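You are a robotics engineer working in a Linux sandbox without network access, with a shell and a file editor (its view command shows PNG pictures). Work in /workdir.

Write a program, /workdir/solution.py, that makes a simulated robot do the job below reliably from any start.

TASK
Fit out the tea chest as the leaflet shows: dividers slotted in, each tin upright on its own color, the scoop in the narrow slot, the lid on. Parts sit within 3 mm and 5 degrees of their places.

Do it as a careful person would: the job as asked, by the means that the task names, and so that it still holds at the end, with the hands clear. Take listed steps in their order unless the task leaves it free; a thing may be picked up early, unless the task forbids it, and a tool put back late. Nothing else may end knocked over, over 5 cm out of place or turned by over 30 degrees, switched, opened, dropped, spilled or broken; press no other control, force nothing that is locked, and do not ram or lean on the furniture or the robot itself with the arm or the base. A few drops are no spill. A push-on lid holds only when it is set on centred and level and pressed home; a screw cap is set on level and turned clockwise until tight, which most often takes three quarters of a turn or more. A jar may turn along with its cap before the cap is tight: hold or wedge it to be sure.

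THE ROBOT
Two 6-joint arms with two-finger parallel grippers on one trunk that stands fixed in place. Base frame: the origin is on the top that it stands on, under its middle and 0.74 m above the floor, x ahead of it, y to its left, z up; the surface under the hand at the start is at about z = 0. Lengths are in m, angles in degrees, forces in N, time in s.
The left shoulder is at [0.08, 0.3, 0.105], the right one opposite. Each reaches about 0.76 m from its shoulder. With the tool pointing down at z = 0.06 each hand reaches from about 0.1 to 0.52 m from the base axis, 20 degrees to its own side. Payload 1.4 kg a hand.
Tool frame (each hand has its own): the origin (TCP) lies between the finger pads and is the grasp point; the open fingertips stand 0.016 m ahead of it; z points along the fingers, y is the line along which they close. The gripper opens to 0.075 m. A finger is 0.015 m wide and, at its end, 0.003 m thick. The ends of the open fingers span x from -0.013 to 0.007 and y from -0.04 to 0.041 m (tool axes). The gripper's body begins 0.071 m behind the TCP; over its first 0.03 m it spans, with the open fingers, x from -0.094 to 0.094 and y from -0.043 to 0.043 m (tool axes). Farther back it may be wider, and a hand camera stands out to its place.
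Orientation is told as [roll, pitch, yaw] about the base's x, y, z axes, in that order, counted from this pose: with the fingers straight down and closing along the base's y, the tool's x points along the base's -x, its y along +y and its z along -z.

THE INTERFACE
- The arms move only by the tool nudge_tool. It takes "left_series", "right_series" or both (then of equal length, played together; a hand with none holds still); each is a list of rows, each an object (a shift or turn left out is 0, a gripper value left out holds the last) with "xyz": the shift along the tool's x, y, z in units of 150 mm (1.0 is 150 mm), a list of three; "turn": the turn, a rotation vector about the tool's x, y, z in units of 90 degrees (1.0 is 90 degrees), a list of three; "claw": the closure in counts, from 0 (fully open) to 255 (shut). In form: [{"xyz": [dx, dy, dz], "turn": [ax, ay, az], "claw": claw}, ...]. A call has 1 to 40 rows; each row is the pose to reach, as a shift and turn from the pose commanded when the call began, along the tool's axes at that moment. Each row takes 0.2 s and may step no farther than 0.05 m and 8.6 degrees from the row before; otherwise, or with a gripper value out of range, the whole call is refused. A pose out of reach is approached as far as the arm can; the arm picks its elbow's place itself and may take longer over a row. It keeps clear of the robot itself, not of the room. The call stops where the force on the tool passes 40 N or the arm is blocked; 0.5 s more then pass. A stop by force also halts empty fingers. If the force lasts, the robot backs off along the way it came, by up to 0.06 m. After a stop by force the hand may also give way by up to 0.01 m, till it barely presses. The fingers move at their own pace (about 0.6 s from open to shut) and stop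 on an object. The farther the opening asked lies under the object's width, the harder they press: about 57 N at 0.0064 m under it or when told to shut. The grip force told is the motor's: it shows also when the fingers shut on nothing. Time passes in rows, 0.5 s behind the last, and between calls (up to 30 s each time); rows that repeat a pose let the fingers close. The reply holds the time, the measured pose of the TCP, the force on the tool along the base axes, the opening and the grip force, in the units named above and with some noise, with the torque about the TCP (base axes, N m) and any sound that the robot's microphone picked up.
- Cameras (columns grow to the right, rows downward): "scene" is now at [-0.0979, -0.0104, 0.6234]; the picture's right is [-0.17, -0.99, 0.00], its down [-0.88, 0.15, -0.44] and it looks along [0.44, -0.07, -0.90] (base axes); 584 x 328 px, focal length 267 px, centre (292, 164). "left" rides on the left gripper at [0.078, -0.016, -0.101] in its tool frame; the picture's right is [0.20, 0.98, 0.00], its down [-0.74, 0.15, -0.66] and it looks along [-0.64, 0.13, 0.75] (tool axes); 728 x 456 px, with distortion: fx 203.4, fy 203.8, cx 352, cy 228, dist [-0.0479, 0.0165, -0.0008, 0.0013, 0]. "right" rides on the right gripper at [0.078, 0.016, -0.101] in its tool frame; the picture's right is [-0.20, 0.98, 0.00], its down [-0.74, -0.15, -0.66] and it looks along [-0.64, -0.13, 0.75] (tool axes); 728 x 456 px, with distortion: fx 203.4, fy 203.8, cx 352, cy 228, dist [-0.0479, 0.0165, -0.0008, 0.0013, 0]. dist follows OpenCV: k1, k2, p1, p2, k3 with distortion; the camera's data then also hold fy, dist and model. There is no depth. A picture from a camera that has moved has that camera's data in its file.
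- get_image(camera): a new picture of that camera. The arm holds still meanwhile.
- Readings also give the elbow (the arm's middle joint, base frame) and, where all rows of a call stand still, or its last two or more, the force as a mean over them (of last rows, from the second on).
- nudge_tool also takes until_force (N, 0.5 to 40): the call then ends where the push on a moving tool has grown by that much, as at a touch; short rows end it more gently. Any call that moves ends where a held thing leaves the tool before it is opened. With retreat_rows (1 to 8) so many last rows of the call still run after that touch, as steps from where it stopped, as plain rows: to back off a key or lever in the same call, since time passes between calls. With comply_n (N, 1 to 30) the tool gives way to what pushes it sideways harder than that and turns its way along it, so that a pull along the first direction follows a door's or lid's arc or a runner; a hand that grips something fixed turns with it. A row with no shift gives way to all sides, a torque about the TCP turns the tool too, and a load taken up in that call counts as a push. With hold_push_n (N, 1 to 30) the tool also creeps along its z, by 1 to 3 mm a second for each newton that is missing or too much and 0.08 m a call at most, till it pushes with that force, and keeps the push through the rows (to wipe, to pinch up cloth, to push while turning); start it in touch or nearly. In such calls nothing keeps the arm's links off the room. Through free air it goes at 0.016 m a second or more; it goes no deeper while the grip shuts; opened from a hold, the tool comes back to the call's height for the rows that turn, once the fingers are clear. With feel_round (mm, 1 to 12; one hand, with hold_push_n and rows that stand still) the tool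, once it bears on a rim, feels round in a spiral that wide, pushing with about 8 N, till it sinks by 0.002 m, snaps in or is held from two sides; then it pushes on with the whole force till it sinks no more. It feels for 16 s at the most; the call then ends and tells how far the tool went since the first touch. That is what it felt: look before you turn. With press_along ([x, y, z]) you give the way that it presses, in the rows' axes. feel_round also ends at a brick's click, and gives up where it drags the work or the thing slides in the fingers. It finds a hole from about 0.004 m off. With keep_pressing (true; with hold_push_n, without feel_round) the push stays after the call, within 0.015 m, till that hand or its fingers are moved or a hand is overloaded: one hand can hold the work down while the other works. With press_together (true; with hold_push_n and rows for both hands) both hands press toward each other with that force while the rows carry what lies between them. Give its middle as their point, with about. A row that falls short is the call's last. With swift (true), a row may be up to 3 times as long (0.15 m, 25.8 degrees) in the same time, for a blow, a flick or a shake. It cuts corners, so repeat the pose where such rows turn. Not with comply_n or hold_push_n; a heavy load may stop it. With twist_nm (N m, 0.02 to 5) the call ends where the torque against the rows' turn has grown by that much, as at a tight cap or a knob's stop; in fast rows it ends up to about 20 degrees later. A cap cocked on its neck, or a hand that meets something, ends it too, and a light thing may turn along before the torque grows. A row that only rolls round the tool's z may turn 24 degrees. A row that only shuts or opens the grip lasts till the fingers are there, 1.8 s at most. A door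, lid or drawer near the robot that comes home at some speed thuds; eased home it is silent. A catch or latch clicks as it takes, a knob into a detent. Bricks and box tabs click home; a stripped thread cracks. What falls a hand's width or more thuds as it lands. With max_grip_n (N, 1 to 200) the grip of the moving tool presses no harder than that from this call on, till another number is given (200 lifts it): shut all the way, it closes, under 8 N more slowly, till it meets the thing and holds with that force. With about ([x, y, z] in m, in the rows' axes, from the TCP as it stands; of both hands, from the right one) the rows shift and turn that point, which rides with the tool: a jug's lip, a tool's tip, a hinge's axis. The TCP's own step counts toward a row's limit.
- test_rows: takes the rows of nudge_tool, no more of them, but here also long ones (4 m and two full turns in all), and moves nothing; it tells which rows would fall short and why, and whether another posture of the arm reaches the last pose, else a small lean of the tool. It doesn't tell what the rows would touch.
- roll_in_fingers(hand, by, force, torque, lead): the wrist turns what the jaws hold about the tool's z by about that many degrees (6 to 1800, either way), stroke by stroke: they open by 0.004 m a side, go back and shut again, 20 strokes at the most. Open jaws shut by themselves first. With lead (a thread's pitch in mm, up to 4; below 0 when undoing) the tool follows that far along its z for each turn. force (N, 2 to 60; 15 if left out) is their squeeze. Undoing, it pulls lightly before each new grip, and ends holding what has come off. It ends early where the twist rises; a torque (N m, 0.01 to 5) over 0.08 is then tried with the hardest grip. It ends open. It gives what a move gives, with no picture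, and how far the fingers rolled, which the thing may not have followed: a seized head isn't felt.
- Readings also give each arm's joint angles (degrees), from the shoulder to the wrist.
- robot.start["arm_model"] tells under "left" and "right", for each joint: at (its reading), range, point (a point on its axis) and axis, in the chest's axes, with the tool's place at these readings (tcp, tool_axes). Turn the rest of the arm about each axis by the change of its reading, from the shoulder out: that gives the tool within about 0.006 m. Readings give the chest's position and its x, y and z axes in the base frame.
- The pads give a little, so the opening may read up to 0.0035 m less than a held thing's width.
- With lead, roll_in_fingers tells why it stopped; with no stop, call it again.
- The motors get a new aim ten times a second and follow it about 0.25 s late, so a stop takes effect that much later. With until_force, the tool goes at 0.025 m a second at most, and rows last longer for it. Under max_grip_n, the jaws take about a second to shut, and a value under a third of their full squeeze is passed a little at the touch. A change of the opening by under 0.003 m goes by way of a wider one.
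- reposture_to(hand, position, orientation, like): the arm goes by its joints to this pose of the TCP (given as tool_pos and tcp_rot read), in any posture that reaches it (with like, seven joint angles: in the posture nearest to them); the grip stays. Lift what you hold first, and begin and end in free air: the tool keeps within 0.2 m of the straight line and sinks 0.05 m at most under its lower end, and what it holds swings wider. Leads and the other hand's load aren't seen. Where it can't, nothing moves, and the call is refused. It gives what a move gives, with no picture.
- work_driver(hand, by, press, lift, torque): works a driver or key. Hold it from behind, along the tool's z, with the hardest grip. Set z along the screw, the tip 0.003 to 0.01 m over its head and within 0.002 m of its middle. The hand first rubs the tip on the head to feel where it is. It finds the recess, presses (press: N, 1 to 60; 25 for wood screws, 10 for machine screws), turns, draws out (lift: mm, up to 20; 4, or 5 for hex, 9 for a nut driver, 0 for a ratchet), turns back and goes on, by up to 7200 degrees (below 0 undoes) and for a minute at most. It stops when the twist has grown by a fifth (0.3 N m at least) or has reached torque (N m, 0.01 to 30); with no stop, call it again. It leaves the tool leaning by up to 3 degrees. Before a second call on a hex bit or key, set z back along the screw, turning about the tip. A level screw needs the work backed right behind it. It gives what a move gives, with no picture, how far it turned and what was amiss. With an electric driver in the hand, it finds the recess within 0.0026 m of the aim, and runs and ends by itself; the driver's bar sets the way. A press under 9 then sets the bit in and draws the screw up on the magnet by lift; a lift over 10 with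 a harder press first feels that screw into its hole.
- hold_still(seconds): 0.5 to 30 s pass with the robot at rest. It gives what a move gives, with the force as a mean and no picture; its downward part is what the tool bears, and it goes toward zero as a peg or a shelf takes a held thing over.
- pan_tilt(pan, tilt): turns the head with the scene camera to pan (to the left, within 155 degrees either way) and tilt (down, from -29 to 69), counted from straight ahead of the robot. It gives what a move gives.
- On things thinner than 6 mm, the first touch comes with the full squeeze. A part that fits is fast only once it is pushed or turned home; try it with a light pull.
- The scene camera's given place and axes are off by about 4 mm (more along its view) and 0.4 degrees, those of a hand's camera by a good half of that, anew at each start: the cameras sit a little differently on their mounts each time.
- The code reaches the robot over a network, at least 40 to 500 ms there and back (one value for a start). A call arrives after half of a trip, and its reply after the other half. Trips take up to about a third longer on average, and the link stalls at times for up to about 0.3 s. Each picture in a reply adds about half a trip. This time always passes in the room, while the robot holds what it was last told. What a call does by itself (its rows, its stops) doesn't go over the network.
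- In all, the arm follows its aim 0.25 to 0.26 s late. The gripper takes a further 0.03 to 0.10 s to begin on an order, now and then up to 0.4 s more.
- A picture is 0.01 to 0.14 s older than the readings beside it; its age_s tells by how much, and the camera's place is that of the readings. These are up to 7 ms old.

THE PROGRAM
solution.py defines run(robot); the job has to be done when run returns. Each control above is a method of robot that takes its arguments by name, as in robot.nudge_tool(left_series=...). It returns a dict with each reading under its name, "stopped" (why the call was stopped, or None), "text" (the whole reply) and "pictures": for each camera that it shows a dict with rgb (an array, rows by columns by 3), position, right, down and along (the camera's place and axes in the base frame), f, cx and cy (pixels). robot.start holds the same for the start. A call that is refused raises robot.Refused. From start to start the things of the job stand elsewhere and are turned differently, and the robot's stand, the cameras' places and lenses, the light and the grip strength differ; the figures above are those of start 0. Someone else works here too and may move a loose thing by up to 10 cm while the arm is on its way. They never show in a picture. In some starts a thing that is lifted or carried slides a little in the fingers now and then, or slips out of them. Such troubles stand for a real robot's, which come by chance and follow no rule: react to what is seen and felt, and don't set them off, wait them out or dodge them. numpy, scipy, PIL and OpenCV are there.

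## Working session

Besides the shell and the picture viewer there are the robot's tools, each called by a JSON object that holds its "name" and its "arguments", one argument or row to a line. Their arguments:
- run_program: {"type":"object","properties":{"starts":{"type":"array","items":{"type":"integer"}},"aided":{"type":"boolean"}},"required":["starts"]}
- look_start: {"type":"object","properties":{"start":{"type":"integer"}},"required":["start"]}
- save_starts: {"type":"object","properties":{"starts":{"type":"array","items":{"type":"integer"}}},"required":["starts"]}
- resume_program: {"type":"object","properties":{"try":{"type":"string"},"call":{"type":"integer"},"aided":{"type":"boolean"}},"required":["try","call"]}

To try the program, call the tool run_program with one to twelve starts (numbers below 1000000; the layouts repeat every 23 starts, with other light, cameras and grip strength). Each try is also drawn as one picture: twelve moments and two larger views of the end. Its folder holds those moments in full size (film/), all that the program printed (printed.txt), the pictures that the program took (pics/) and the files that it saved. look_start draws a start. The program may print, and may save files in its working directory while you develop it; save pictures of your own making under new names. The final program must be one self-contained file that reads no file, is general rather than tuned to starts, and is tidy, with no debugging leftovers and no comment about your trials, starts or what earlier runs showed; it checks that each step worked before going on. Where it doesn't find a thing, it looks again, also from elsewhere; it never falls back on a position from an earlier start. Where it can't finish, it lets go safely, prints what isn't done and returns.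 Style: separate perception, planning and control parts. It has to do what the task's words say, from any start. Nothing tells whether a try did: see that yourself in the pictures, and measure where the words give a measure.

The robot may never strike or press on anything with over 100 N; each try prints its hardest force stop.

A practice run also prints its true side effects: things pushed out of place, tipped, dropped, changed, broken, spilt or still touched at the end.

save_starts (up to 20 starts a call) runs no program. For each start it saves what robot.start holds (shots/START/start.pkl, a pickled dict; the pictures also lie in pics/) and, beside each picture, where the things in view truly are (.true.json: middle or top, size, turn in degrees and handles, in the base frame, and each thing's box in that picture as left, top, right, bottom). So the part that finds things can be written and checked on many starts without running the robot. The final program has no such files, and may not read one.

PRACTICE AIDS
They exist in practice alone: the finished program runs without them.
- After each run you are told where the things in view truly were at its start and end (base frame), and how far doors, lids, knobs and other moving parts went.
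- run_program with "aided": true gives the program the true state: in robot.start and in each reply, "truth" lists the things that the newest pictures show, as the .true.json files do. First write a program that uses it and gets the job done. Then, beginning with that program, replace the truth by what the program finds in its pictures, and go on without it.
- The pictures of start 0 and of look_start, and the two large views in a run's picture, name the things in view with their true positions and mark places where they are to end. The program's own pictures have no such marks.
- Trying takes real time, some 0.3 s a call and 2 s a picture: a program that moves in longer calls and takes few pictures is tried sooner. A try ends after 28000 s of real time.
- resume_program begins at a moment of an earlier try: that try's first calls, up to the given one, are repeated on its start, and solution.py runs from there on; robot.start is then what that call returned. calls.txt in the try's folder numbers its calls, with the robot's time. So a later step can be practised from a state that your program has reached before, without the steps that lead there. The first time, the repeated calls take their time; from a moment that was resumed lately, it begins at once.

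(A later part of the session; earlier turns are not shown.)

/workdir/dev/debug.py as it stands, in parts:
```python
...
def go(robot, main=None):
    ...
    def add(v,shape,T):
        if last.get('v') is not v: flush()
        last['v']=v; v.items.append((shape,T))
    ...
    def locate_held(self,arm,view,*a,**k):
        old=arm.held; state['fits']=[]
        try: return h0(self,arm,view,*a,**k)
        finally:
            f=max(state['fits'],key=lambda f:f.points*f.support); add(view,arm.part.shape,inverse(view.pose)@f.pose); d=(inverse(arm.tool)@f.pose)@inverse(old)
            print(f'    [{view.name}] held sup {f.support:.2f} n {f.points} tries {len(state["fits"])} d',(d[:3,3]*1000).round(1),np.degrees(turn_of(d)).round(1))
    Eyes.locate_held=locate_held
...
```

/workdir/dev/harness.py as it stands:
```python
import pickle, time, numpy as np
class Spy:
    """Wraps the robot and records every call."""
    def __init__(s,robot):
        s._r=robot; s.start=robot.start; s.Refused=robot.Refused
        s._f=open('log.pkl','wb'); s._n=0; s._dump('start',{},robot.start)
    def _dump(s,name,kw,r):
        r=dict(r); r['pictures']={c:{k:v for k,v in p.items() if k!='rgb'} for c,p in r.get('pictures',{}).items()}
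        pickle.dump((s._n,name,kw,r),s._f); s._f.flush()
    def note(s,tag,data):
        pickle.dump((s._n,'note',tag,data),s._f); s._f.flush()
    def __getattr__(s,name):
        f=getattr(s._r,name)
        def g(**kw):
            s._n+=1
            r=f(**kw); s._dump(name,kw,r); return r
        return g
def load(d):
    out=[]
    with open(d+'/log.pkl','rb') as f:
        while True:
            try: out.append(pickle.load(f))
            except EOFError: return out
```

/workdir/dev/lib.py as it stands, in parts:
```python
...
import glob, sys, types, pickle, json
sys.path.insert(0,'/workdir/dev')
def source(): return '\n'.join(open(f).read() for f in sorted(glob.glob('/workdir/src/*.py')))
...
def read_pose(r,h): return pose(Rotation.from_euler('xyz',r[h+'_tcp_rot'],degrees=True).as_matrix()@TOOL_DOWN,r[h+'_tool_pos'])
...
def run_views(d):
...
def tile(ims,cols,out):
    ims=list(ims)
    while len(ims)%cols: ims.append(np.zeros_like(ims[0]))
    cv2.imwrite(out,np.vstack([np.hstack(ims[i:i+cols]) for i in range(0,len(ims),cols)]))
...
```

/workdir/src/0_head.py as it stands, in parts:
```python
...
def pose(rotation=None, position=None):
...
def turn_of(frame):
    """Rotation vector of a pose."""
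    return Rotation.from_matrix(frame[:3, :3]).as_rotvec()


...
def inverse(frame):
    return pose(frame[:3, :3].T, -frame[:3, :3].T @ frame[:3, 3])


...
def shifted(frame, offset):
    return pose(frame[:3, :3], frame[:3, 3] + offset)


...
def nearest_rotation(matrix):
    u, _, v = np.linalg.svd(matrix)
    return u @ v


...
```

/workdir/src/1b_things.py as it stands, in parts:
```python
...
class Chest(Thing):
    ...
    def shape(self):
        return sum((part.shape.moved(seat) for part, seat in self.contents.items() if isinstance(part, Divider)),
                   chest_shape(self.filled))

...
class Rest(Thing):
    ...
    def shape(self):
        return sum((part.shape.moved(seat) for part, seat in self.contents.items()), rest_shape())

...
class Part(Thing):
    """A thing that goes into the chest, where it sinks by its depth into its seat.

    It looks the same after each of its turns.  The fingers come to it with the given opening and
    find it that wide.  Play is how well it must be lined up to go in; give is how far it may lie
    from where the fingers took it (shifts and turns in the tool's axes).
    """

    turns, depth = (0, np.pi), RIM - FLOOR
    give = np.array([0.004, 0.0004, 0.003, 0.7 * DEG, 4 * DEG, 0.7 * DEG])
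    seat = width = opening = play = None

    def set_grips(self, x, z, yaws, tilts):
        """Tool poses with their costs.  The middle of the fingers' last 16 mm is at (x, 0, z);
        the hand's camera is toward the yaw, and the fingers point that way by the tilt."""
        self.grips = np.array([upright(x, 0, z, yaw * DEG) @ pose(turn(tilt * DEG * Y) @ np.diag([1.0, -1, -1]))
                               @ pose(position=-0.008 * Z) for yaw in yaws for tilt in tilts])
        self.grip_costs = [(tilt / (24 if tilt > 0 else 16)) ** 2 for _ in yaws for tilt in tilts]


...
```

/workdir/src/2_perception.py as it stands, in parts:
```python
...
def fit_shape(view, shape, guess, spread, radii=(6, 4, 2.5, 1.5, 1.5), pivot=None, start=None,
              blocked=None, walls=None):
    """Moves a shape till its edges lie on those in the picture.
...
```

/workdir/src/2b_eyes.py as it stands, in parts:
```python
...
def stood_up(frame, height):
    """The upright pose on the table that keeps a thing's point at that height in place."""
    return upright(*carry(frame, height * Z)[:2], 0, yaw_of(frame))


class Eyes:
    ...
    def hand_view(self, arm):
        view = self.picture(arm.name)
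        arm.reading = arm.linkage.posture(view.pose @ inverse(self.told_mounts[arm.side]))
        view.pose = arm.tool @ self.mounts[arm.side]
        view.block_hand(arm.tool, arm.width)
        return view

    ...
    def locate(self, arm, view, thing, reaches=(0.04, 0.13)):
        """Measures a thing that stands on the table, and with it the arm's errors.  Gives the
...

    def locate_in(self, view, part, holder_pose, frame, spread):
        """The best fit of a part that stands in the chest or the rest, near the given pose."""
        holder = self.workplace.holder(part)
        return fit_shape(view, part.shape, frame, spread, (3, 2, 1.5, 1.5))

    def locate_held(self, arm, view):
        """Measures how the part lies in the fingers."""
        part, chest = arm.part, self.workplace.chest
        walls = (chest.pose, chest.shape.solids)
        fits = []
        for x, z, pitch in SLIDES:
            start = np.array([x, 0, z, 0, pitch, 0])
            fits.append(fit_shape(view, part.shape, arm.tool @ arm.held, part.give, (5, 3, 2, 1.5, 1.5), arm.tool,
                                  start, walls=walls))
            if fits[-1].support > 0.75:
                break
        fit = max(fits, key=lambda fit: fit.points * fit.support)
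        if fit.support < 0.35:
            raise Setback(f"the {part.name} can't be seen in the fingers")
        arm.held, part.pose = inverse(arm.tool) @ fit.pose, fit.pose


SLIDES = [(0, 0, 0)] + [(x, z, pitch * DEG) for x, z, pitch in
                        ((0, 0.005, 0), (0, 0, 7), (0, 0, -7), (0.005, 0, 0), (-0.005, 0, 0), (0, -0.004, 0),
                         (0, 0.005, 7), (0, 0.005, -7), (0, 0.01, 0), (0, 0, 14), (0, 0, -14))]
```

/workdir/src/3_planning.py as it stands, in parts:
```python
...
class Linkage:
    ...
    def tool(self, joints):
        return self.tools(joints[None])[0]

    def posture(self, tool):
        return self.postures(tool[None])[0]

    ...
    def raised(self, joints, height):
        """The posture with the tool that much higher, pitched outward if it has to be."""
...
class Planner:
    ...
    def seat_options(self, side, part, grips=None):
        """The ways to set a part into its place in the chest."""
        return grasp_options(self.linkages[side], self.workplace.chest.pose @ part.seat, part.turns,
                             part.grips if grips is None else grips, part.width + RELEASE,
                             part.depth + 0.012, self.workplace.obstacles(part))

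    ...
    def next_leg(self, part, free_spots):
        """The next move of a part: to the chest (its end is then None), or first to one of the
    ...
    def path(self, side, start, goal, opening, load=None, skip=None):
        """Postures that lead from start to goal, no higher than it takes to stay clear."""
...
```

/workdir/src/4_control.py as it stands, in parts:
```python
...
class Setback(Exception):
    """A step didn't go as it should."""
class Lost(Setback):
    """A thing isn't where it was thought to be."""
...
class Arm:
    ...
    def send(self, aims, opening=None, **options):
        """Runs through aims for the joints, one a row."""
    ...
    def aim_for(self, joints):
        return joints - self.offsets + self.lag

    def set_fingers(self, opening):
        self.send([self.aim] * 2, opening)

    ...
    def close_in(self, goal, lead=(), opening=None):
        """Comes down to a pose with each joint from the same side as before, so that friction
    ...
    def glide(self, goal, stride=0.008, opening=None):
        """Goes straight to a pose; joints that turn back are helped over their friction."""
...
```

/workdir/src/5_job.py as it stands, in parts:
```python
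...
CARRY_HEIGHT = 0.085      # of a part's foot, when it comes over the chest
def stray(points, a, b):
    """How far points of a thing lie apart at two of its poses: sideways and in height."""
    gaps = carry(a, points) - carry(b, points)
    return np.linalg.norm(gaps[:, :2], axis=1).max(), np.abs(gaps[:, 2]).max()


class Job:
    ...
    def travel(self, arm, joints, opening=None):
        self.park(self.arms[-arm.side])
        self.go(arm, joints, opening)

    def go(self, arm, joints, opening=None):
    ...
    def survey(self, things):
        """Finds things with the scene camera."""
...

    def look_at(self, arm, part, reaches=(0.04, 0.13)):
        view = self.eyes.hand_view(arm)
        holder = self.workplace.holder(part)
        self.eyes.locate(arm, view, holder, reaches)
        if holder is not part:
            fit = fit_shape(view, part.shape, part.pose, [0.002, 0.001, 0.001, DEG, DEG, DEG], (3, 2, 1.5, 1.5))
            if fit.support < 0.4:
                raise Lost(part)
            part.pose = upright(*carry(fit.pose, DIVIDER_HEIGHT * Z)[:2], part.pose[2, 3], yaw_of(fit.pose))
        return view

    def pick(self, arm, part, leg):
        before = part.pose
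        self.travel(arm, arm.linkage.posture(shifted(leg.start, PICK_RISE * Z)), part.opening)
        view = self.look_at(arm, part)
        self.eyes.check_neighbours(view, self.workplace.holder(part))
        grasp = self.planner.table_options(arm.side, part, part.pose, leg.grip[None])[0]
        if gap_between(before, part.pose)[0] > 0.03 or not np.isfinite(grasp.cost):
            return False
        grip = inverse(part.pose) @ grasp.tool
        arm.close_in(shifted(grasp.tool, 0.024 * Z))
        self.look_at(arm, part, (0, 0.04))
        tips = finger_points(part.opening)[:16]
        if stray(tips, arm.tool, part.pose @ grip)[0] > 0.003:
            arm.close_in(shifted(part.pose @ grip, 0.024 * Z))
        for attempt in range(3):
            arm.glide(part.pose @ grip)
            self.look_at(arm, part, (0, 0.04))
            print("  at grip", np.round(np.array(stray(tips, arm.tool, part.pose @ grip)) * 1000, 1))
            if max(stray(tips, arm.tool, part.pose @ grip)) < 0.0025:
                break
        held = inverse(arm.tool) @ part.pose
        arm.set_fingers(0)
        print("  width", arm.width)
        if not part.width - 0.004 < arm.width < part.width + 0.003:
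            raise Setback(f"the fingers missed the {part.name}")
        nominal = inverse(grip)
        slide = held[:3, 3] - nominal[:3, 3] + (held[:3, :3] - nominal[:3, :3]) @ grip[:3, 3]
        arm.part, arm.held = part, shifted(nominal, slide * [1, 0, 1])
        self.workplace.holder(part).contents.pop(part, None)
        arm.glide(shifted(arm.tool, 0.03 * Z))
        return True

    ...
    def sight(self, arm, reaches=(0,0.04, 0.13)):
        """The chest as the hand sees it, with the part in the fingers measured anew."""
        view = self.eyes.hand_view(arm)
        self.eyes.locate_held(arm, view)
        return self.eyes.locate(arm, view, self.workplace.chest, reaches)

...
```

View /workdir/view/a.png

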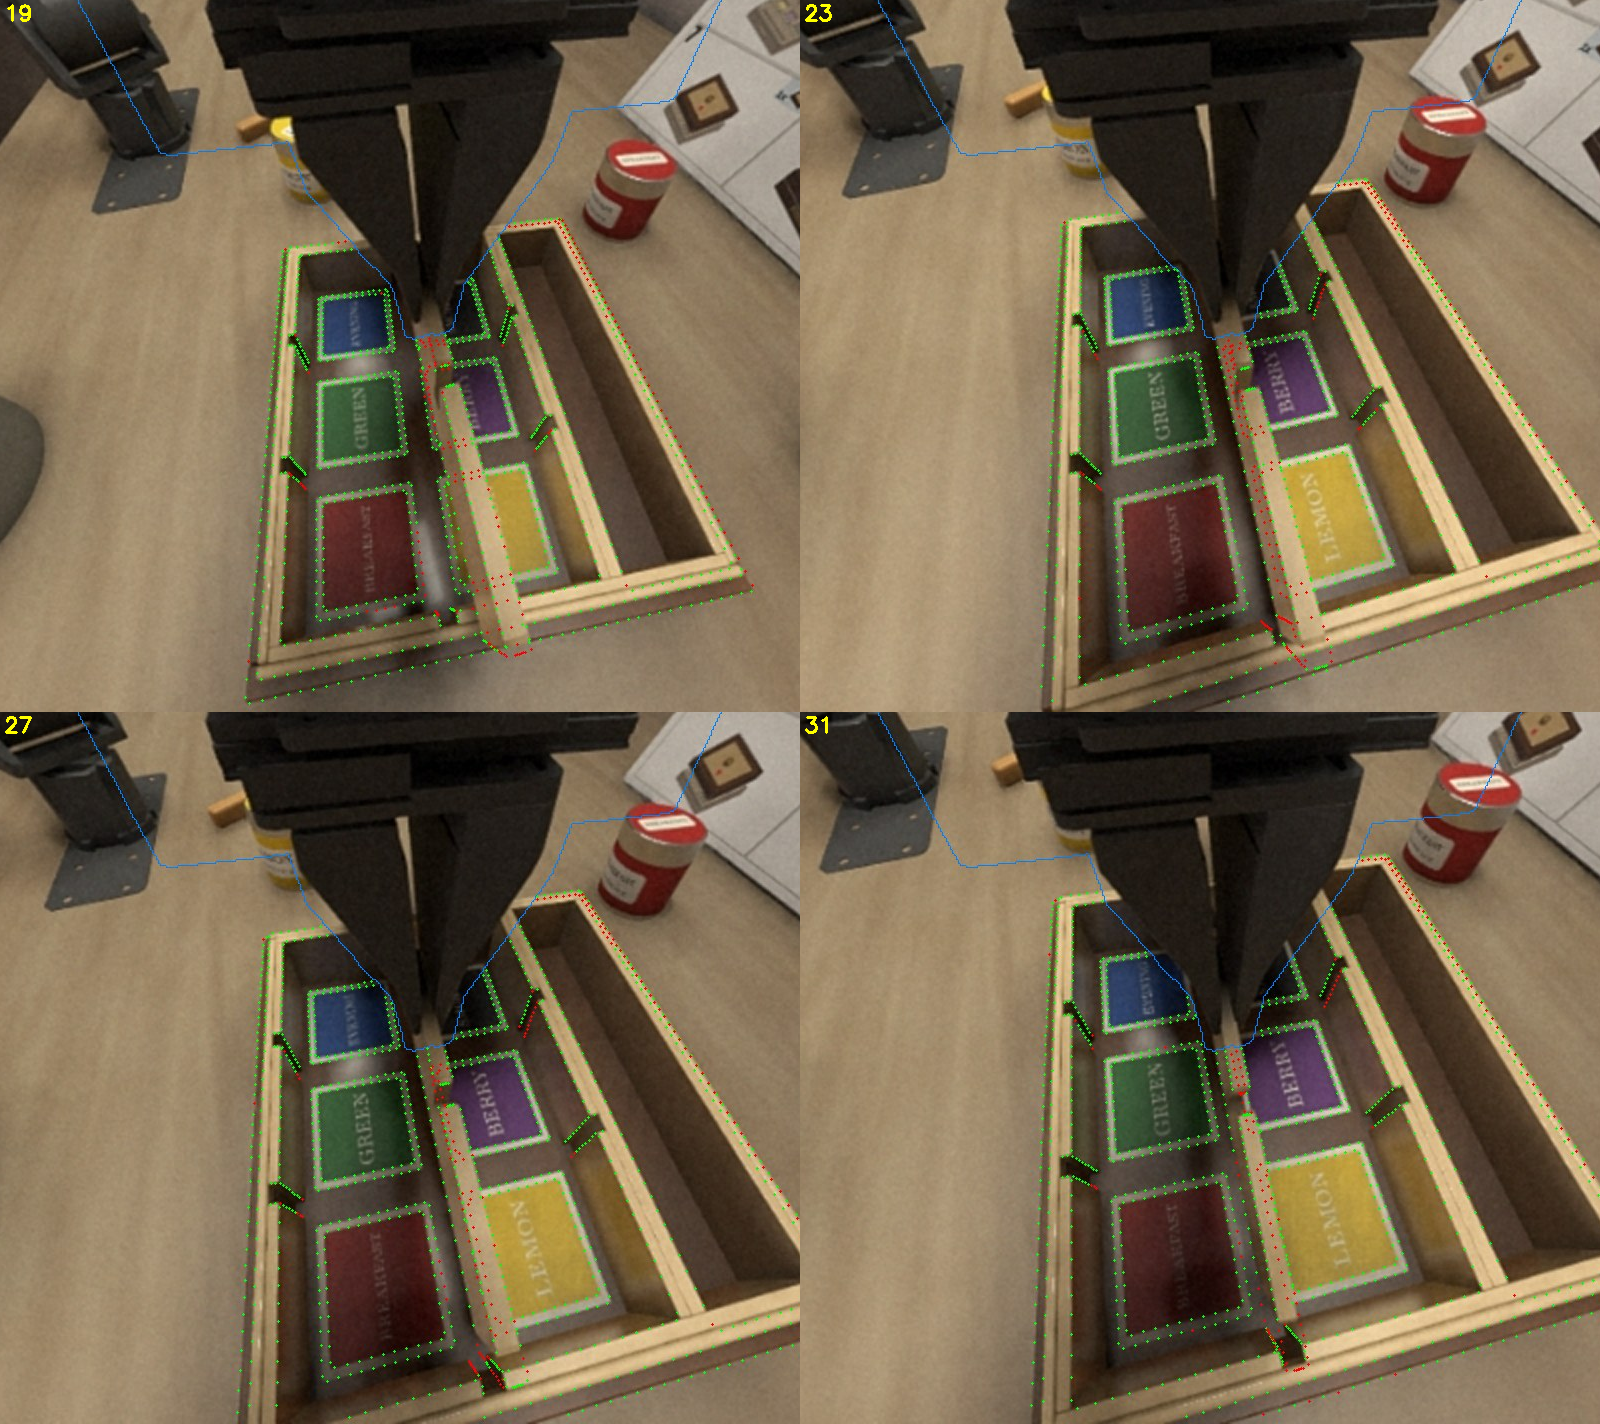

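```bash
cd /workdir && python - <<'E'
s=open('src/2b_eyes.py').read()
a=s.index("    def locate_in(")
s=s[:a]+'''    def locate_held(self, arm, view):
        """Looks whether the part has slid in the fingers, and if so measures it anew."""
        part, chest = arm.part, self.workplace.chest
        walls = (chest.pose, chest.shape.solids)
        fit = fit_shape(view, part.shape, arm.tool @ arm.held, 0.05 * part.give, (1.5,), arm.tool, walls=walls)
        slid = max((fit_shape(view, part.shape, arm.tool @ arm.held, part.give, (4, 2.5, 1.5, 1.5), arm.tool,
                              np.array([x, 0, z, 0, pitch, 0]), walls=walls) for x, z, pitch in
                    SLIDES[:1 if fit.support > 0.7 else None]), key=lambda fit: fit.points * fit.support)
        if slid.support > fit.support + 0.07:
            fit, arm.held = slid, inverse(arm.tool) @ slid.pose
        if fit.support < 0.35:
            raise Setback(f"the {part.name} can't be seen in the fingers")
        part.pose = arm.tool @ arm.held


'''+s[s.index("SLIDES = "):]
open('src/2b_eyes.py','w').write(s)
s=open('src/1b_things.py').read()
s=s.replace("give = np.array([0.004, 0.0004, 0.003, 0.7 * DEG, 4 * DEG, 0.7 * DEG])","give = np.array([0.004, 0.00005, 0.004, 0.05 * DEG, 5 * DEG, 0.05 * DEG])")
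open('src/1b_things.py','w').write(s)
s=open('src/5_job.py').read()
a=s.index("    def look_at("); b=s.index("    def pick(")
s=s[:a]+'''    def look_at(self, arm, part, reaches=(0.04, 0.13)):
        view = self.eyes.hand_view(arm)
        holder = self.workplace.holder(part)
        seen = self.eyes.locate(arm, view, holder, reaches)
        if holder is not part:
            fit = fit_shape(view, part.shape, seen @ holder.contents[part],
                            [0.002, 0.001, 0.0001, DEG, 0.05 * DEG, DEG], (3, 2, 1.5, 1.5))
            if fit.support < 0.4:
                raise Lost(part)
            seen = fit.pose
            part.pose = shifted(stood_up(seen, DIVIDER_HEIGHT), part.pose[2, 3] * Z)
        return view, seen

'''+s[b:]
s=s.replace("view = self.look_at(arm, part)","view, _ = self.look_at(arm, part)")
a=s.index("        for attempt in range(3):\n            arm.glide"); b=s.index("        self.workplace.holder(part).contents.pop")
s=s[:a]+'''        arm.glide(part.pose @ grip)
        print("  at grip", np.round(np.array(stray(tips, arm.tool, part.pose @ grip)) * 1000, 1))
        arm.set_fingers(0)
        print("  width", arm.width)
        if not part.width - 0.004 < arm.width < part.width + 0.003:
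            raise Setback(f"the fingers missed the {part.name}")
        _, seen = self.look_at(arm, part, (0, 0.04))
        arm.part, arm.held = part, inverse(arm.tool) @ seen
        d = arm.held @ grip
        print("  held vs plan", (d[:3, 3] * 1000).round(2), np.degrees(turn_of(d)).round(2))
'''+s[b:]
open('src/5_job.py','w').write(s)
s=open('dev/debug.py').read()
s=s.replace('''f=max(state['fits'],key=lambda f:f.points*f.support); add(view,arm.part.shape,inverse(view.pose)@f.pose); d=(inverse(arm.tool)@f.pose)@inverse(old)
            print(f'    [{view.name}] held sup {f.support:.2f}''','''f=max(state['fits'][1:],key=lambda f:f.points*f.support); add(view,arm.part.shape,inverse(view.pose)@arm.tool@arm.held); d=(inverse(arm.tool)@f.pose)@inverse(old)
            print(f'    [{view.name}] held {"same" if arm.held is old else "SLID"} {state["fits"][0].support:.2f} / {f.support:.2f}''')
open('dev/debug.py','w').write(s)
E
cat > solution.py <<'E'
import sys; sys.path.insert(0,'/workdir/dev')
import debug
from lib import *
def main(robot):
    j=Job(robot); w=j.workplace
    j.survey([w.chest, w.lid, w.rest, *w.tins, w.scoop])
    part=w.parts[0]; leg=j.planner.next_leg(part,lambda:[]); arm=j.arms[leg.side]
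    j.pick(arm,part,leg)
    grasp=j.planner.seat_options(arm.side, part, inverse(arm.held)[None])[0]
    seat=inverse(w.chest.pose) @ grasp.tool @ arm.held
    j.travel(arm, arm.linkage.raised(arm.linkage.posture(grasp.tool), CARRY_HEIGHT - FLOOR))
    seen=j.sight(arm,(0.04,0.13))
    h=0.052
    def rep(tag,goal):
        nonlocal seen
        r=arm.linkage.posture(goal)-arm.joints
        seen=j.sight(arm); e=inverse(seat)@inverse(seen)@part.pose
        print('>>',tag,(e[:3,3]*1000-[0,0,h*1000]).round(2),np.degrees(turn_of(e)).round(2),'jerr',np.degrees(r).round(2),'lag',np.degrees(arm.lag).round(2))
    for k in range(6):
        goal=seen@shifted(seat,h*Z)@inverse(arm.held); arm.close_in(goal); rep('close',goal)
    amp=np.radians([.4,.6,-.6,1.2,1.2,1.5])
    for k in range(6):
        goal=seen@shifted(seat,h*Z)@inverse(arm.held); aim=arm.aim_for(arm.linkage.posture(goal))
        arm.send([aim+amp*s for s in (1,1,-.85,-.85,.7,.7,-.55,-.55,.4,.4,-.25,-.25,.1,0,0)]); arm.lag=arm.aim-arm.reading; rep('dither',goal)
    for k in range(6):
        goal=seen@shifted(seat,h*Z)@inverse(arm.held); aim=arm.aim_for(arm.linkage.posture(goal))
        arm.send([aim,aim]); arm.lag=arm.aim-arm.reading; rep('integ',goal)
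def run(robot): debug.go(robot,main)
E
```

```text
(no output)
```

{"name": "run_program", "arguments": {
  "starts": [8,3],
  "aided": true
}}

```text
start 8: the program ran to its end; ended at 97 s after 53 calls; force stops 0; side effects: tc long is still touched; picture: runs/012_start8/film.png
truly, at the start (base frame, m): tea chest middle [0.261, -0.021, 0.023], turned 83.0 degrees; long divider middle [0.247, -0.229, 0.027], turned -94.0 degrees; short divider middle [0.211, -0.227, 0.027], turned -94.0 degrees; short divider middle [0.175, -0.224, 0.027], turned -94.0 degrees; red tea tin middle [0.424, 0.084, 0.03], turned -6.0 degrees; green tea tin middle [0.392, 0.223, 0.03], turned 75.0 degrees; blue tea tin middle [0.445, -0.11, 0.03], turned -131.0 degrees; yellow tea tin middle [0.207, 0.186, 0.03], turned 43.0 degrees; purple tea tin middle [0.477, 0.357, 0.03], turned 39.0 degrees; black tea tin middle [0.359, 0.387, 0.03], turned -110.0 degrees; tea scoop middle [0.208, 0.311, 0.009], turned 33.0 degrees; tea chest lid middle [0.435, -0.335, 0.032], turned 65.0 degrees; divider rest middle [0.211, -0.227, 0.01], turned -94.0 degrees; large tier middle [0.42, 0.52, 0.017], turned -90.0 degrees; small tier middle [0.255, 0.51, 0.017], turned -90.0 degrees; candelabra arm middle [0.349, -0.616, 0.051], turned 0.0 degrees
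truly, at the end (base frame, m): tea chest middle [0.261, -0.021, 0.023], turned 83.0 degrees; long divider middle [0.241, -0.015, 0.079], turned -97.0 degrees; short divider middle [0.216, -0.227, 0.027], turned -94.0 degrees; short divider middle [0.18, -0.224, 0.027], turned -94.0 degrees; red tea tin middle [0.424, 0.084, 0.03], turned -6.0 degrees; green tea tin middle [0.392, 0.223, 0.03], turned 75.0 degrees; blue tea tin middle [0.445, -0.11, 0.03], turned -131.0 degrees; yellow tea tin middle [0.207, 0.186, 0.03], turned 43.0 degrees; purple tea tin middle [0.477, 0.357, 0.03], turned 39.0 degrees; black tea tin middle [0.359, 0.387, 0.03], turned -110.0 degrees; tea scoop middle [0.208, 0.311, 0.009], turned 33.0 degrees; tea chest lid middle [0.386, -0.271, 0.032], turned 59.0 degrees; divider rest middle [0.215, -0.227, 0.01], turned -94.0 degrees; leaflet middle [0.619, 0.02, 0.133], turned -90.0 degrees
  -1.1] [-0.  -0.9 -0. ]
    [037] chest r0 sup 0.90 n 860 d [-0.   0.3 -0.1] [ 0.  0. -0.]
>> dither [-1.9   0.92  0.62] [0.12 0.03 0.03] jerr [-0.02  0.07  0.05  0.01 -0.1  -0.01] lag [ 0.   -0.13  0.13 -0.11  0.01 -0.12]
    [039] held same 0.91 / 0.90 n 108 tries 2 d [ 0.1  0.  -0.3] [-0.  -0.4 -0. ]
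    [039] chest r0 sup 0.91 n 861 d [ 0.1 -0.3  0.2] [ 0. -0. -0.]
>> dither [-1.25  0.55 -0.45] [-0.02  0.   -0.04] jerr [ 0.06  0.16 -0.31  0.21  0.06 -0.01] lag [ 0.07  0.03 -0.18  0.1   0.07 -0.13]
    [041] held same 0.84 / 0.91 n 109 tries 2 d [ 0.8  0.1 -1.9] [-0.  -0.9  0. ]
    [041] chest r0 sup 0.90 n 855 d [0.  0.5 0. ] [0.  0.  0.1]
>> dither [-2.62  1.36  0.89] [0.01 0.1  0.06] jerr [-0.07 -0.05  0.26 -0.12 -0.05  0.05] lag [-0.01 -0.02  0.08 -0.02  0.02 -0.08]
    [043] held same 0.84 / 0.89 n 108 tries 2 d [-0.7 -0.   2.2] [-0.   1.5 -0. ]
    [043] chest r0 sup 0.91 n 861 d [0.6 0.1 0. ] [-0.  -0.1  0. ]
>> integ [-0.58  0.49 -0.61] [-0.15 -0.31  0.07] jerr [-0.05 -0.04 -0.16  0.   -0.04  0.09] lag [-0.06 -0.06 -0.08 -0.02 -0.02  0.01]
    [045] held same 0.86 / 0.88 n 105 tries 2 d [ 0.7  0.1 -1.7] [-0.  -0.8  0. ]
    [045] chest r0 sup 0.89 n 851 d [-0.2 -0.1 -0.2] [0. 0. 0.]
>> integ [-2.44  1.29  0.81] [-0.02  0.08  0.07] jerr [ 0.01 -0.1   0.3  -0.2  -0.02  0.12] lag [-0.05 -0.16  0.22 -0.22 -0.04  0.13]
    [047] held same 0.84 / 0.91 n 109 tries 2 d [ 0.4  0.  -1.1] [-0.  -0.8 -0. ]
    [047] chest r0 sup 0.90 n 857 d [ 0.1  0.1 -0.2] [-0. -0.  0.]
>> integ [-1.91  1.03  0.39] [-0.06 -0.04  0.07] jerr [-0.02 -0.02  0.14 -0.07  0.08  0.07] lag [-0.07 -0.18  0.36 -0.29  0.04  0.2 ]
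    [049] held same 0.85 / 0.89 n 108 tries 2 d [-0.8 -0.   2.1] [-0.   1.3 -0. ]
    [049] chest r0 sup 0.91 n 864 d [-0.1 -0.3  0.5] [-0.  -0.1 -0.1]
>> integ [-0.14  0.26 -1.33] [-0.18 -0.39  0.07] jerr [ 0.06 -0.1  -0.16 -0.15  0.04  0.03] lag [-0.01 -0.27  0.21 -0.44  0.09  0.22]
    [051] held same 0.83 / 0.89 n 109 tries 2 d [-0.6 -0.   1.8] [-0.   1.2 -0. ]
    [051] chest r0 sup 0.91 n 859 d [ 0.2 -0.   0.1] [-0.  0. -0.]
>> integ [-0.69  0.42 -0.88] [-0.13 -0.25 -0.01] jerr [ 0.02 -0.1  -0.15  0.03  0.01 -0.03] lag [ 0.01 -0.37  0.05 -0.41  0.1   0.19]
    [053] held same 0.85 / 0.88 n 106 tries 2 d [ 0.7  0.1 -1.6] [-0.  -0.6  0. ]
    [053] chest r0 sup 0.90 n 860 d [ 0.3  0.3 -0.1] [-0.   0.   0.1]
>> integ [-2.52  1.16  0.53] [ 0.    0.1  -0.03] jerr [-0.02 -0.04  0.17 -0.03  0.05  0.04] lag [-0.01 -0.41  0.22 -0.43  0.15  0.23]
real time 82

start 3: the program ran to its end; ended at 35 s after 12 calls; force stops 0; side effects: none; picture: runs/012_start3/film.png
truly, at the start (base frame, m): tea chest middle [0.232, -0.177, 0.023], turned 107.0 degrees; long divider middle [0.225, -0.432, 0.027], turned -124.0 degrees; short divider middle [0.195, -0.412, 0.027], turned -124.0 degrees; short divider middle [0.165, -0.391, 0.027], turned -124.0 degrees; red tea tin middle [0.424, -0.193, 0.03], turned 46.0 degrees; green tea tin middle [0.439, -0.111, 0.03], turned -178.0 degrees; blue tea tin middle [0.267, 0.0, 0.03], turned 43.0 degrees; yellow tea tin middle [0.418, 0.175, 0.03], turned 69.0 degrees; purple tea tin middle [0.372, 0.091, 0.03], turned 124.0 degrees; black tea tin middle [0.189, -0.019, 0.03], turned 175.0 degrees; tea scoop middle [0.092, 0.088, 0.009], turned 2.0 degrees; tea chest lid middle [0.439, -0.53, 0.032], turned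 -151.0 degrees; large tier middle [0.42, 0.32, 0.017], turned -90.0 degrees; small tier middle [0.255, 0.31, 0.017], turned -90.0 degrees; divider rest middle [0.195, -0.412, 0.01], turned -124.0 degrees; crown middle [0.275, 0.415, 0.011], turned -90.0 degrees
truly, at the end (base frame, m): tea chest middle [0.232, -0.177, 0.023], turned 107.0 degrees; long divider middle [0.225, -0.432, 0.027], turned -124.0 degrees; short divider middle [0.195, -0.412, 0.027], turned -124.0 degrees; short divider middle [0.165, -0.391, 0.027], turned -124.0 degrees; red tea tin middle [0.424, -0.193, 0.03], turned 46.0 degrees; green tea tin middle [0.439, -0.111, 0.03], turned -178.0 degrees; blue tea tin middle [0.267, 0.0, 0.03], turned 43.0 degrees; yellow tea tin middle [0.418, 0.175, 0.03], turned 69.0 degrees; purple tea tin middle [0.372, 0.091, 0.03], turned 124.0 degrees; black tea tin middle [0.189, -0.019, 0.03], turned 175.0 degrees; tea scoop middle [0.092, 0.088, 0.009], turned 2.0 degrees; tea chest lid middle [0.439, -0.53, 0.032], turned -151.0 degrees; divider rest middle [0.195, -0.412, 0.01], turned -124.0 degrees; candelabra arm middle [0.349, -0.816, 0.051], turned 0.0 degrees
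{'chest': 1.08, 'lid': 1.09, 'divider rest': 0.92, 'blue tin': 0.92, 'green tin': 0.96, 'red tin': 0.88, 'black tin': 0.83, 'purple tin': 0.92, 'yellow tin': 0.88, 'scoop': 0.78}
    [012] divider rest r0.04 sup 0.62 n 397 d [-46.2   7.4   4.3] [  3.4   3.  175.2]
Traceback (most recent call last):
  File "/workdir/dev/debug.py", line 43, in go
    try: (main or lib.run)(spy)
         ~~~~~~~~~~~~~~~~~^^^^^
  File "solution.py", line 9, in main
    grasp=j.planner.seat_options(arm.side, part, inverse(arm.held)[None])[0]
                                                 ~~~~~~~^^^^^^^^^^
  File "/workdir/src/0_head.py", line 56, in inverse
    return pose(frame[:3, :3].T, -frame[:3, :3].T @ frame[:3, 3])
                ~~~~~^^^^^^^^
TypeError: 'NoneType' object is not subscriptable
real time 25
```

```bash
cd /workdir && for d in runs/012*; do echo $d; grep -v "chest r0 " $d/printed.txt | cut -c1-190 | awk '!/held same/ || (++n%5==1)'; done
```

```text
runs/012_start3
{'chest': 1.08, 'lid': 1.09, 'divider rest': 0.92, 'blue tin': 0.92, 'green tin': 0.96, 'red tin': 0.88, 'black tin': 0.83, 'purple tin': 0.92, 'yellow tin': 0.88, 'scoop': 0.78}
    [012] divider rest r0.04 sup 0.62 n 397 d [-46.2   7.4   4.3] [  3.4   3.  175.2]
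Traceback (most recent call last):
  File "/workdir/dev/debug.py", line 43, in go
    try: (main or lib.run)(spy)
         ~~~~~~~~~~~~~~~~~^^^^^
  File "solution.py", line 9, in main
    grasp=j.planner.seat_options(arm.side, part, inverse(arm.held)[None])[0]
                                                 ~~~~~~~^^^^^^^^^^
  File "/workdir/src/0_head.py", line 56, in inverse
    return pose(frame[:3, :3].T, -frame[:3, :3].T @ frame[:3, 3])
                ~~~~~^^^^^^^^
TypeError: 'NoneType' object is not subscriptable
real time 25
runs/012_start8
{'chest': 1.14, 'lid': 1.18, 'divider rest': 1.05, 'blue tin': 0.99, 'green tin': 0.99, 'red tin': 1.02, 'black tin': 1.04, 'purple tin': 0.99, 'yellow tin': 1.01, 'scoop': 0.95}
    [009] divider rest r0.04 sup 0.83 n 596 d [-9.1 -5.6  0.6] [ 0.3  0.3 -4.4]
    [011] divider rest r0 sup 0.80 n 562 d [-0.2 -0.5  0.3] [-0.1  0.1 -0. ]
  at grip [1.1 0.1]
  width 0.0042
    [014] divider rest r0 sup 0.81 n 459 d [-0.1  1.4 -0.3] [-0.3  0.5 -0.3]
  held vs plan [ 3.28 -0.25  0.81] [-0.1  -0.23  0.12]
    [017] held same 0.84 / 0.82 n 99 tries 2 d [ 0.  -0.  -0.5] [ 0.  -0.3 -0. ]
    [017] chest r0.04 sup 0.88 n 870 d [3.6 4.6 1.4] [-0.1 -0.7 -3. ]
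>> close [-1.9   0.53  0.04] [ 0.22 -0.25 -0.07] jerr [-0.17 -0.11  0.17 -0.16 -0.19 -0.23] lag [-0.08 -0.37  0.21 -0.35  0.32  0.33]
>> close [-1.86  1.12  0.43] [ 0.04  0.08 -0.07] jerr [ 0.03  0.08 -0.03  0.05  0.03 -0.01] lag [-0.06 -0.29  0.18 -0.3   0.35  0.33]
>> close [-1.13  1.2  -0.16] [ 0.01 -0.12 -0.03] jerr [ 0.08  0.11 -0.19  0.08 -0.    0.05] lag [ 0.02 -0.18 -0.   -0.22  0.35  0.38]
    [025] held SLID 0.42 / 0.88 n 107 tries 13 d [ 0.5 -0.   1.7] [-0.  -2.4 -0. ]
>> close [-3.41  0.12 -1.15] [-0.02  2.36  0.01] jerr [-0.11 -0.01  0.12 -0.08  0.03 -0.15] lag [-0.09 -0.19  0.11 -0.3   0.38  0.22]
>> close [-2.17  1.63 -0.57] [-0.22  0.08 -0.05] jerr [ 0.19 -0.07 -0.    0.09  0.14  0.2 ] lag [ 0.1  -0.26  0.11 -0.21  0.52  0.42]
    [029] held same 0.88 / 0.91 n 109 tries 2 d [ 0.6  0.1 -1.4] [-0.  -0.9  0. ]
>> close [-2.15  0.48  0.  ] [-0.03 -0.04  0.09] jerr [-0.1  -0.09  0.13 -0.07 -0.04 -0.05] lag [-0.   -0.35  0.24 -0.28  0.49  0.37]
>> dither [-1.84  1.14  1.02] [ 0.78  0.13 -0.14] jerr [-0.09  0.36 -0.29  0.27 -0.52 -0.42] lag [-0.09  0.01 -0.05 -0.01 -0.04 -0.04]
>> dither [-1.93  1.58 -0.51] [-0.11  0.01 -0.28] jerr [ 0.13 -0.05 -0.04  0.07  0.04 -0.16] lag [ 0.03 -0.04 -0.09  0.06  0.01 -0.2 ]
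>> dither [-1.73  0.38 -0.15] [-0.13 -0.14  0.12] jerr [-0.01 -0.16  0.17 -0.18  0.11  0.09] lag [ 0.02 -0.2   0.08 -0.12  0.11 -0.11]
>> dither [-1.9   0.92  0.62] [0.12 0.03 0.03] jerr [-0.02  0.07  0.05  0.01 -0.1  -0.01] lag [ 0.   -0.13  0.13 -0.11  0.01 -0.12]
    [039] held same 0.91 / 0.90 n 108 tries 2 d [ 0.1  0.  -0.3] [-0.  -0.4 -0. ]
>> dither [-1.25  0.55 -0.45] [-0.02  0.   -0.04] jerr [ 0.06  0.16 -0.31  0.21  0.06 -0.01] lag [ 0.07  0.03 -0.18  0.1   0.07 -0.13]
>> dither [-2.62  1.36  0.89] [0.01 0.1  0.06] jerr [-0.07 -0.05  0.26 -0.12 -0.05  0.05] lag [-0.01 -0.02  0.08 -0.02  0.02 -0.08]
>> integ [-0.58  0.49 -0.61] [-0.15 -0.31  0.07] jerr [-0.05 -0.04 -0.16  0.   -0.04  0.09] lag [-0.06 -0.06 -0.08 -0.02 -0.02  0.01]
>> integ [-2.44  1.29  0.81] [-0.02  0.08  0.07] jerr [ 0.01 -0.1   0.3  -0.2  -0.02  0.12] lag [-0.05 -0.16  0.22 -0.22 -0.04  0.13]
>> integ [-1.91  1.03  0.39] [-0.06 -0.04  0.07] jerr [-0.02 -0.02  0.14 -0.07  0.08  0.07] lag [-0.07 -0.18  0.36 -0.29  0.04  0.2 ]
    [049] held same 0.85 / 0.89 n 108 tries 2 d [-0.8 -0.   2.1] [-0.   1.3 -0. ]
>> integ [-0.14  0.26 -1.33] [-0.18 -0.39  0.07] jerr [ 0.06 -0.1  -0.16 -0.15  0.04  0.03] lag [-0.01 -0.27  0.21 -0.44  0.09  0.22]
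>> integ [-0.69  0.42 -0.88] [-0.13 -0.25 -0.01] jerr [ 0.02 -0.1  -0.15  0.03  0.01 -0.03] lag [ 0.01 -0.37  0.05 -0.41  0.1   0.19]
>> integ [-2.52  1.16  0.53] [ 0.    0.1  -0.03] jerr [-0.02 -0.04  0.17 -0.03  0.05  0.04] lag [-0.01 -0.41  0.22 -0.43  0.15  0.23]
real time 82
```

```bash
cd /workdir && cat > dev/t9.py <<'E'
from lib import *
L=load('runs/012_start8'); last=None; s=L[0][3]
def P(p): return pose(nearest_rotation(np.array([p['right'],p['down'],p['along']]).T),p['position'])
M=inverse(read_pose(s,'right'))@P(s['pictures']['right']); print(M, s['right_tool_pos'],s['right_tcp_rot'],s['pictures']['right'])
for n,name,kw,r in L[:32]:
    if 'right_tool_pos' in r: last=r
    if name=='get_image' and kw['camera']=='right':
        d=inverse(read_pose(last,'right'))@P(r['pictures']['right'])@inverse(M); print(n,d[:3,3]*1000,np.degrees(turn_of(d)),r['pictures']['right'].get('age_s'))
E
python dev/t9.py; python - <<'E'
import cv2,numpy as np,glob
a=[cv2.imread(f'/workdir/runs/012_start8/ov/{n:03d}.jpg')[480:912,640:960] for n in (21,23,25,27,29)]
b=cv2.imread('/workdir/runs/012_start3/ov/012.jpg')
cv2.imwrite('/workdir/view/a.png',np.vstack([np.hstack(a),cv2.resize(b[200:],(1600,782))]))
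E
```

```text
[[-0.202 -0.739 -0.643  0.079]
 [ 0.979 -0.153 -0.133  0.018]
 [ 0.    -0.657  0.754 -0.101]
 [ 0.     0.     0.     1.   ]] [0.3996, -0.2969, 0.1308] [0.4, -0.4, -0.4] {'position': array([ 0.32 , -0.279,  0.231]), 'right': array([0.209, 0.978, 0.008]), 'down': array([ 0.733, -0.162,  0.661]), 'along': array([ 0.647, -0.132, -0.751]), 'f': 203.4, 'cx': 352.0, 'cy': 228.0, 'fy': 203.8, 'dist': array([-0.048,  0.017, -0.001,  0.001,  0.   ]), 'model': 'radial', 'age_s': 0.138}
9 [-1.778 -0.793  0.03 ] [-0.05   0.033 -0.004] 0.13
11 [-1.775 -0.911 -0.099] [-0.026  0.04   0.003] 0.11
14 [-1.511 -1.081 -0.252] [-0.03  -0.014  0.034] 0.134
17 [-1.647 -0.628 -0.001] [0.015 0.061 0.025] 0.126
19 [-1.972 -0.901 -0.105] [0.014 0.057 0.038] 0.106
21 [-1.616 -0.821  0.11 ] [0.034 0.113 0.048] 0.113
23 [-2.005 -0.839 -0.181] [ 0.03   0.061 -0.009] 0.133
25 [-1.72  -0.883  0.029] [ 0.025  0.097 -0.017] 0.13
27 [-1.759 -0.763 -0.175] [-0.041 -0.02  -0.01 ] 0.114
29 [-1.811 -0.925  0.103] [-0.047 -0.016 -0.024] 0.124
31 [-1.727 -0.94   0.054] [ 0.019  0.068 -0.011] 0.128
```

View /workdir/view/a.png

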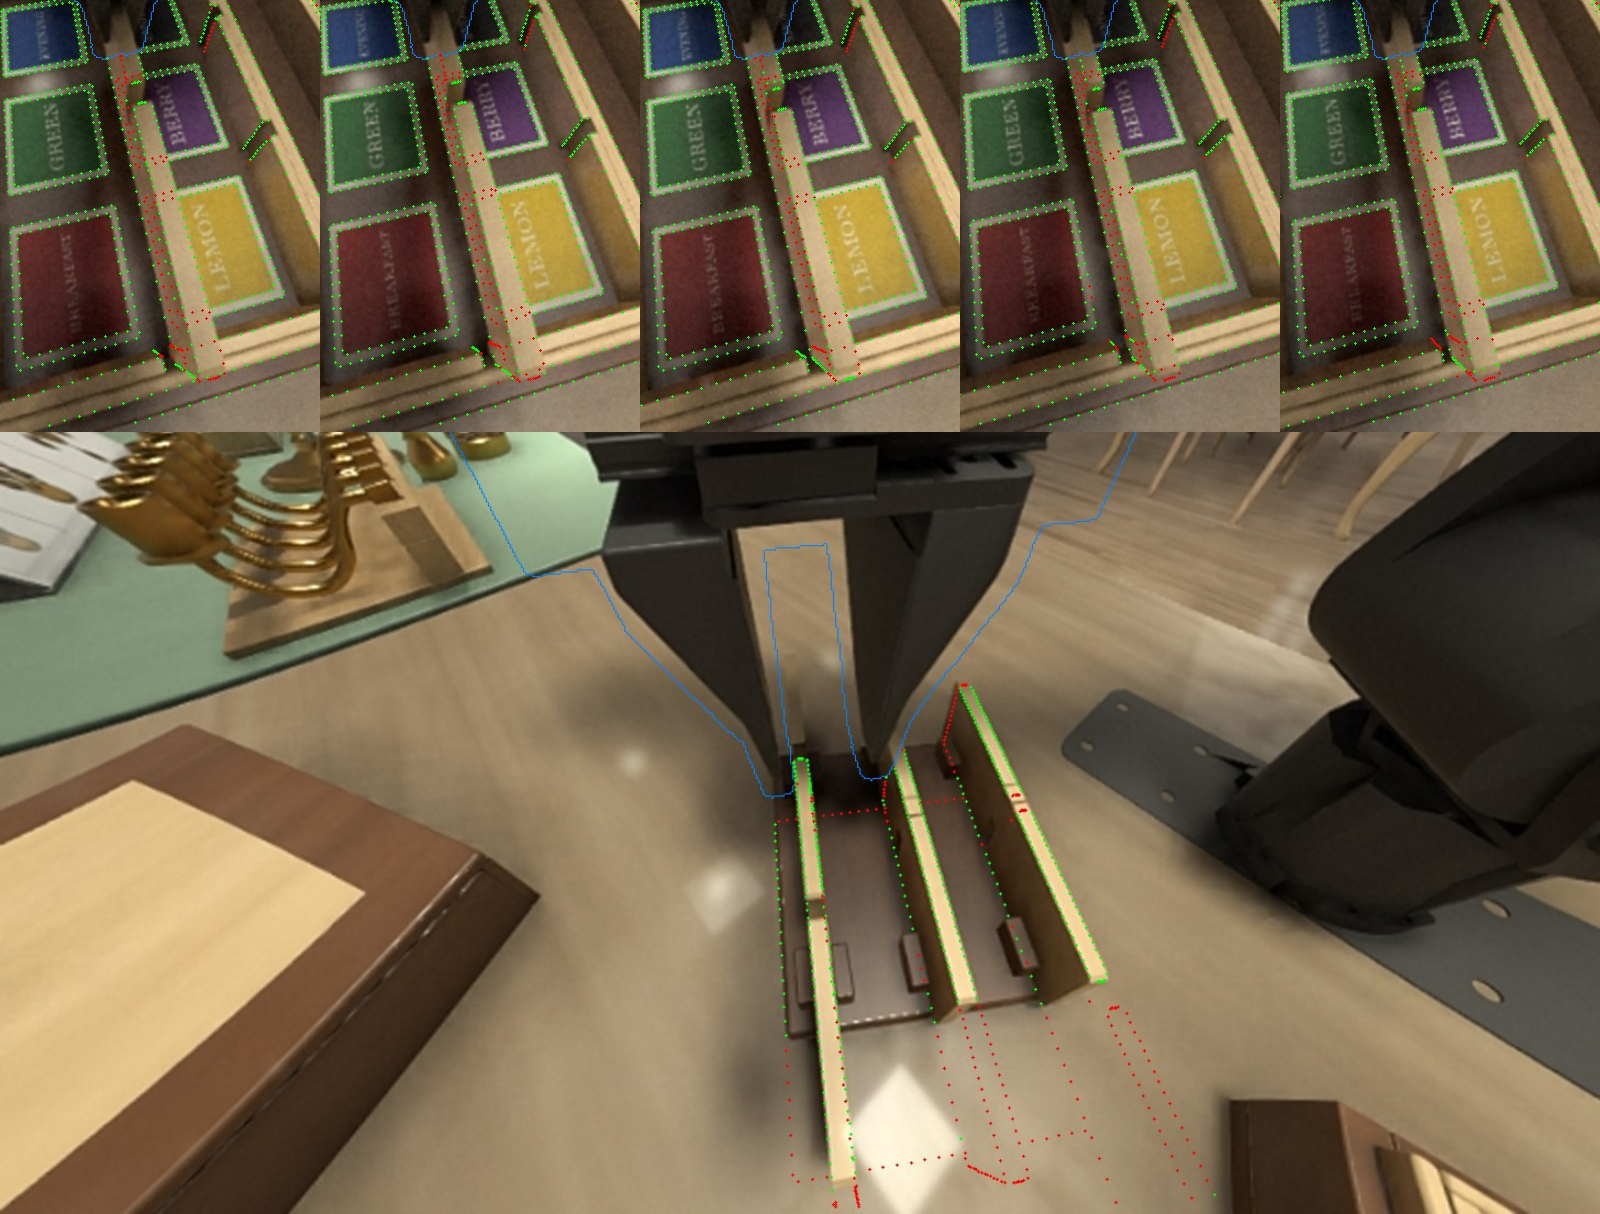

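```bash
cd /workdir && cat > dev/t9.py <<'E'
from lib import *
vs=[v for v in run_views('runs/012_start8') if v.cam=='right' and v.n>=17]
def shift(a,b,box_):
    x0,y0,x1,y1=box_; A=np.log(a.rgb[y0:y1,x0:x1].mean(2)+8); B=np.log(b.rgb[y0:y1,x0:x1].mean(2)+8)
    W=np.eye(2,3,dtype=np.float32); cv2.findTransformECC(A,B,W,cv2.MOTION_TRANSLATION,(3,100,1e-6),None,1); return W[:,2]
for v in vs:
    g=v.rgb.mean(2)
    def edge(y,x0,x1):
        p=g[y-2:y+3,x0:x1].mean(0); d=np.abs(np.diff(p)); k=d[1:-1].argmax()+1; return x0+k+.5+.5*(d[k-1]-d[k+1])/(d[k-1]-2*d[k]+d[k+1])
    print(v.n,'body',shift(vs[1],v,(290,290,440,345)).round(2),'divider right edge',[round(float(edge(y,a,b)),2) for y,a,b in ((150,322,337),(130,318,332),(100,310,324))],v.state['right_width'])
ims=[cv2.resize(v.pic['rgb'][10:230,290:380,::-1][::-1,::-1],None,fx=3,fy=3,interpolation=cv2.INTER_CUBIC) for v in vs[11:18]]
tile(ims,7,'view/a.png')
E
python dev/t9.py
```

```text
17 body [-0.03  0.02] divider right edge [327.39, 321.75, 313.37] 0.0042
19 body [-0.  0.] divider right edge [327.46, 321.79, 313.37] 0.0042
21 body [-0.01 -0.01] divider right edge [327.47, 321.72, 313.31] 0.0042
23 body [0.01 0.03] divider right edge [327.43, 321.75, 313.2] 0.0042
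25 body [ 0.05 -0.08] divider right edge [328.9, 323.53, 315.48] 0.0041
27 body [ 0.13 -0.04] divider right edge [328.88, 323.49, 315.55] 0.0041
29 body [ 0.17 -0.04] divider right edge [328.85, 323.48, 315.48] 0.0041
31 body [ 0.2  -0.05] divider right edge [328.85, 323.52, 315.47] 0.0041
33 body [ 0.1  -0.06] divider right edge [328.94, 323.49, 315.4] 0.0041
35 body [ 0.2  -0.01] divider right edge [328.83, 323.51, 315.35] 0.0041
37 body [ 0.12 -0.04] divider right edge [328.87, 323.5, 315.46] 0.0041
39 body [ 0.14 -0.04] divider right edge [328.89, 323.48, 315.49] 0.0041
41 body [ 0.14 -0.03] divider right edge [328.94, 323.52, 315.54] 0.0041
43 body [ 0.16 -0.02] divider right edge [328.86, 323.5, 315.37] 0.0041
45 body [ 0.17 -0.03] divider right edge [328.8, 323.51, 315.37] 0.0041
47 body [ 0.11 -0.06] divider right edge [328.82, 323.52, 315.53] 0.0041
49 body [ 0.21 -0.02] divider right edge [328.85, 323.53, 315.65] 0.0041
51 body [ 0.13 -0.04] divider right edge [328.86, 323.51, 315.45] 0.0041
53 body [ 0.12 -0.06] divider right edge [328.84, 323.47, 315.59] 0.0041
```

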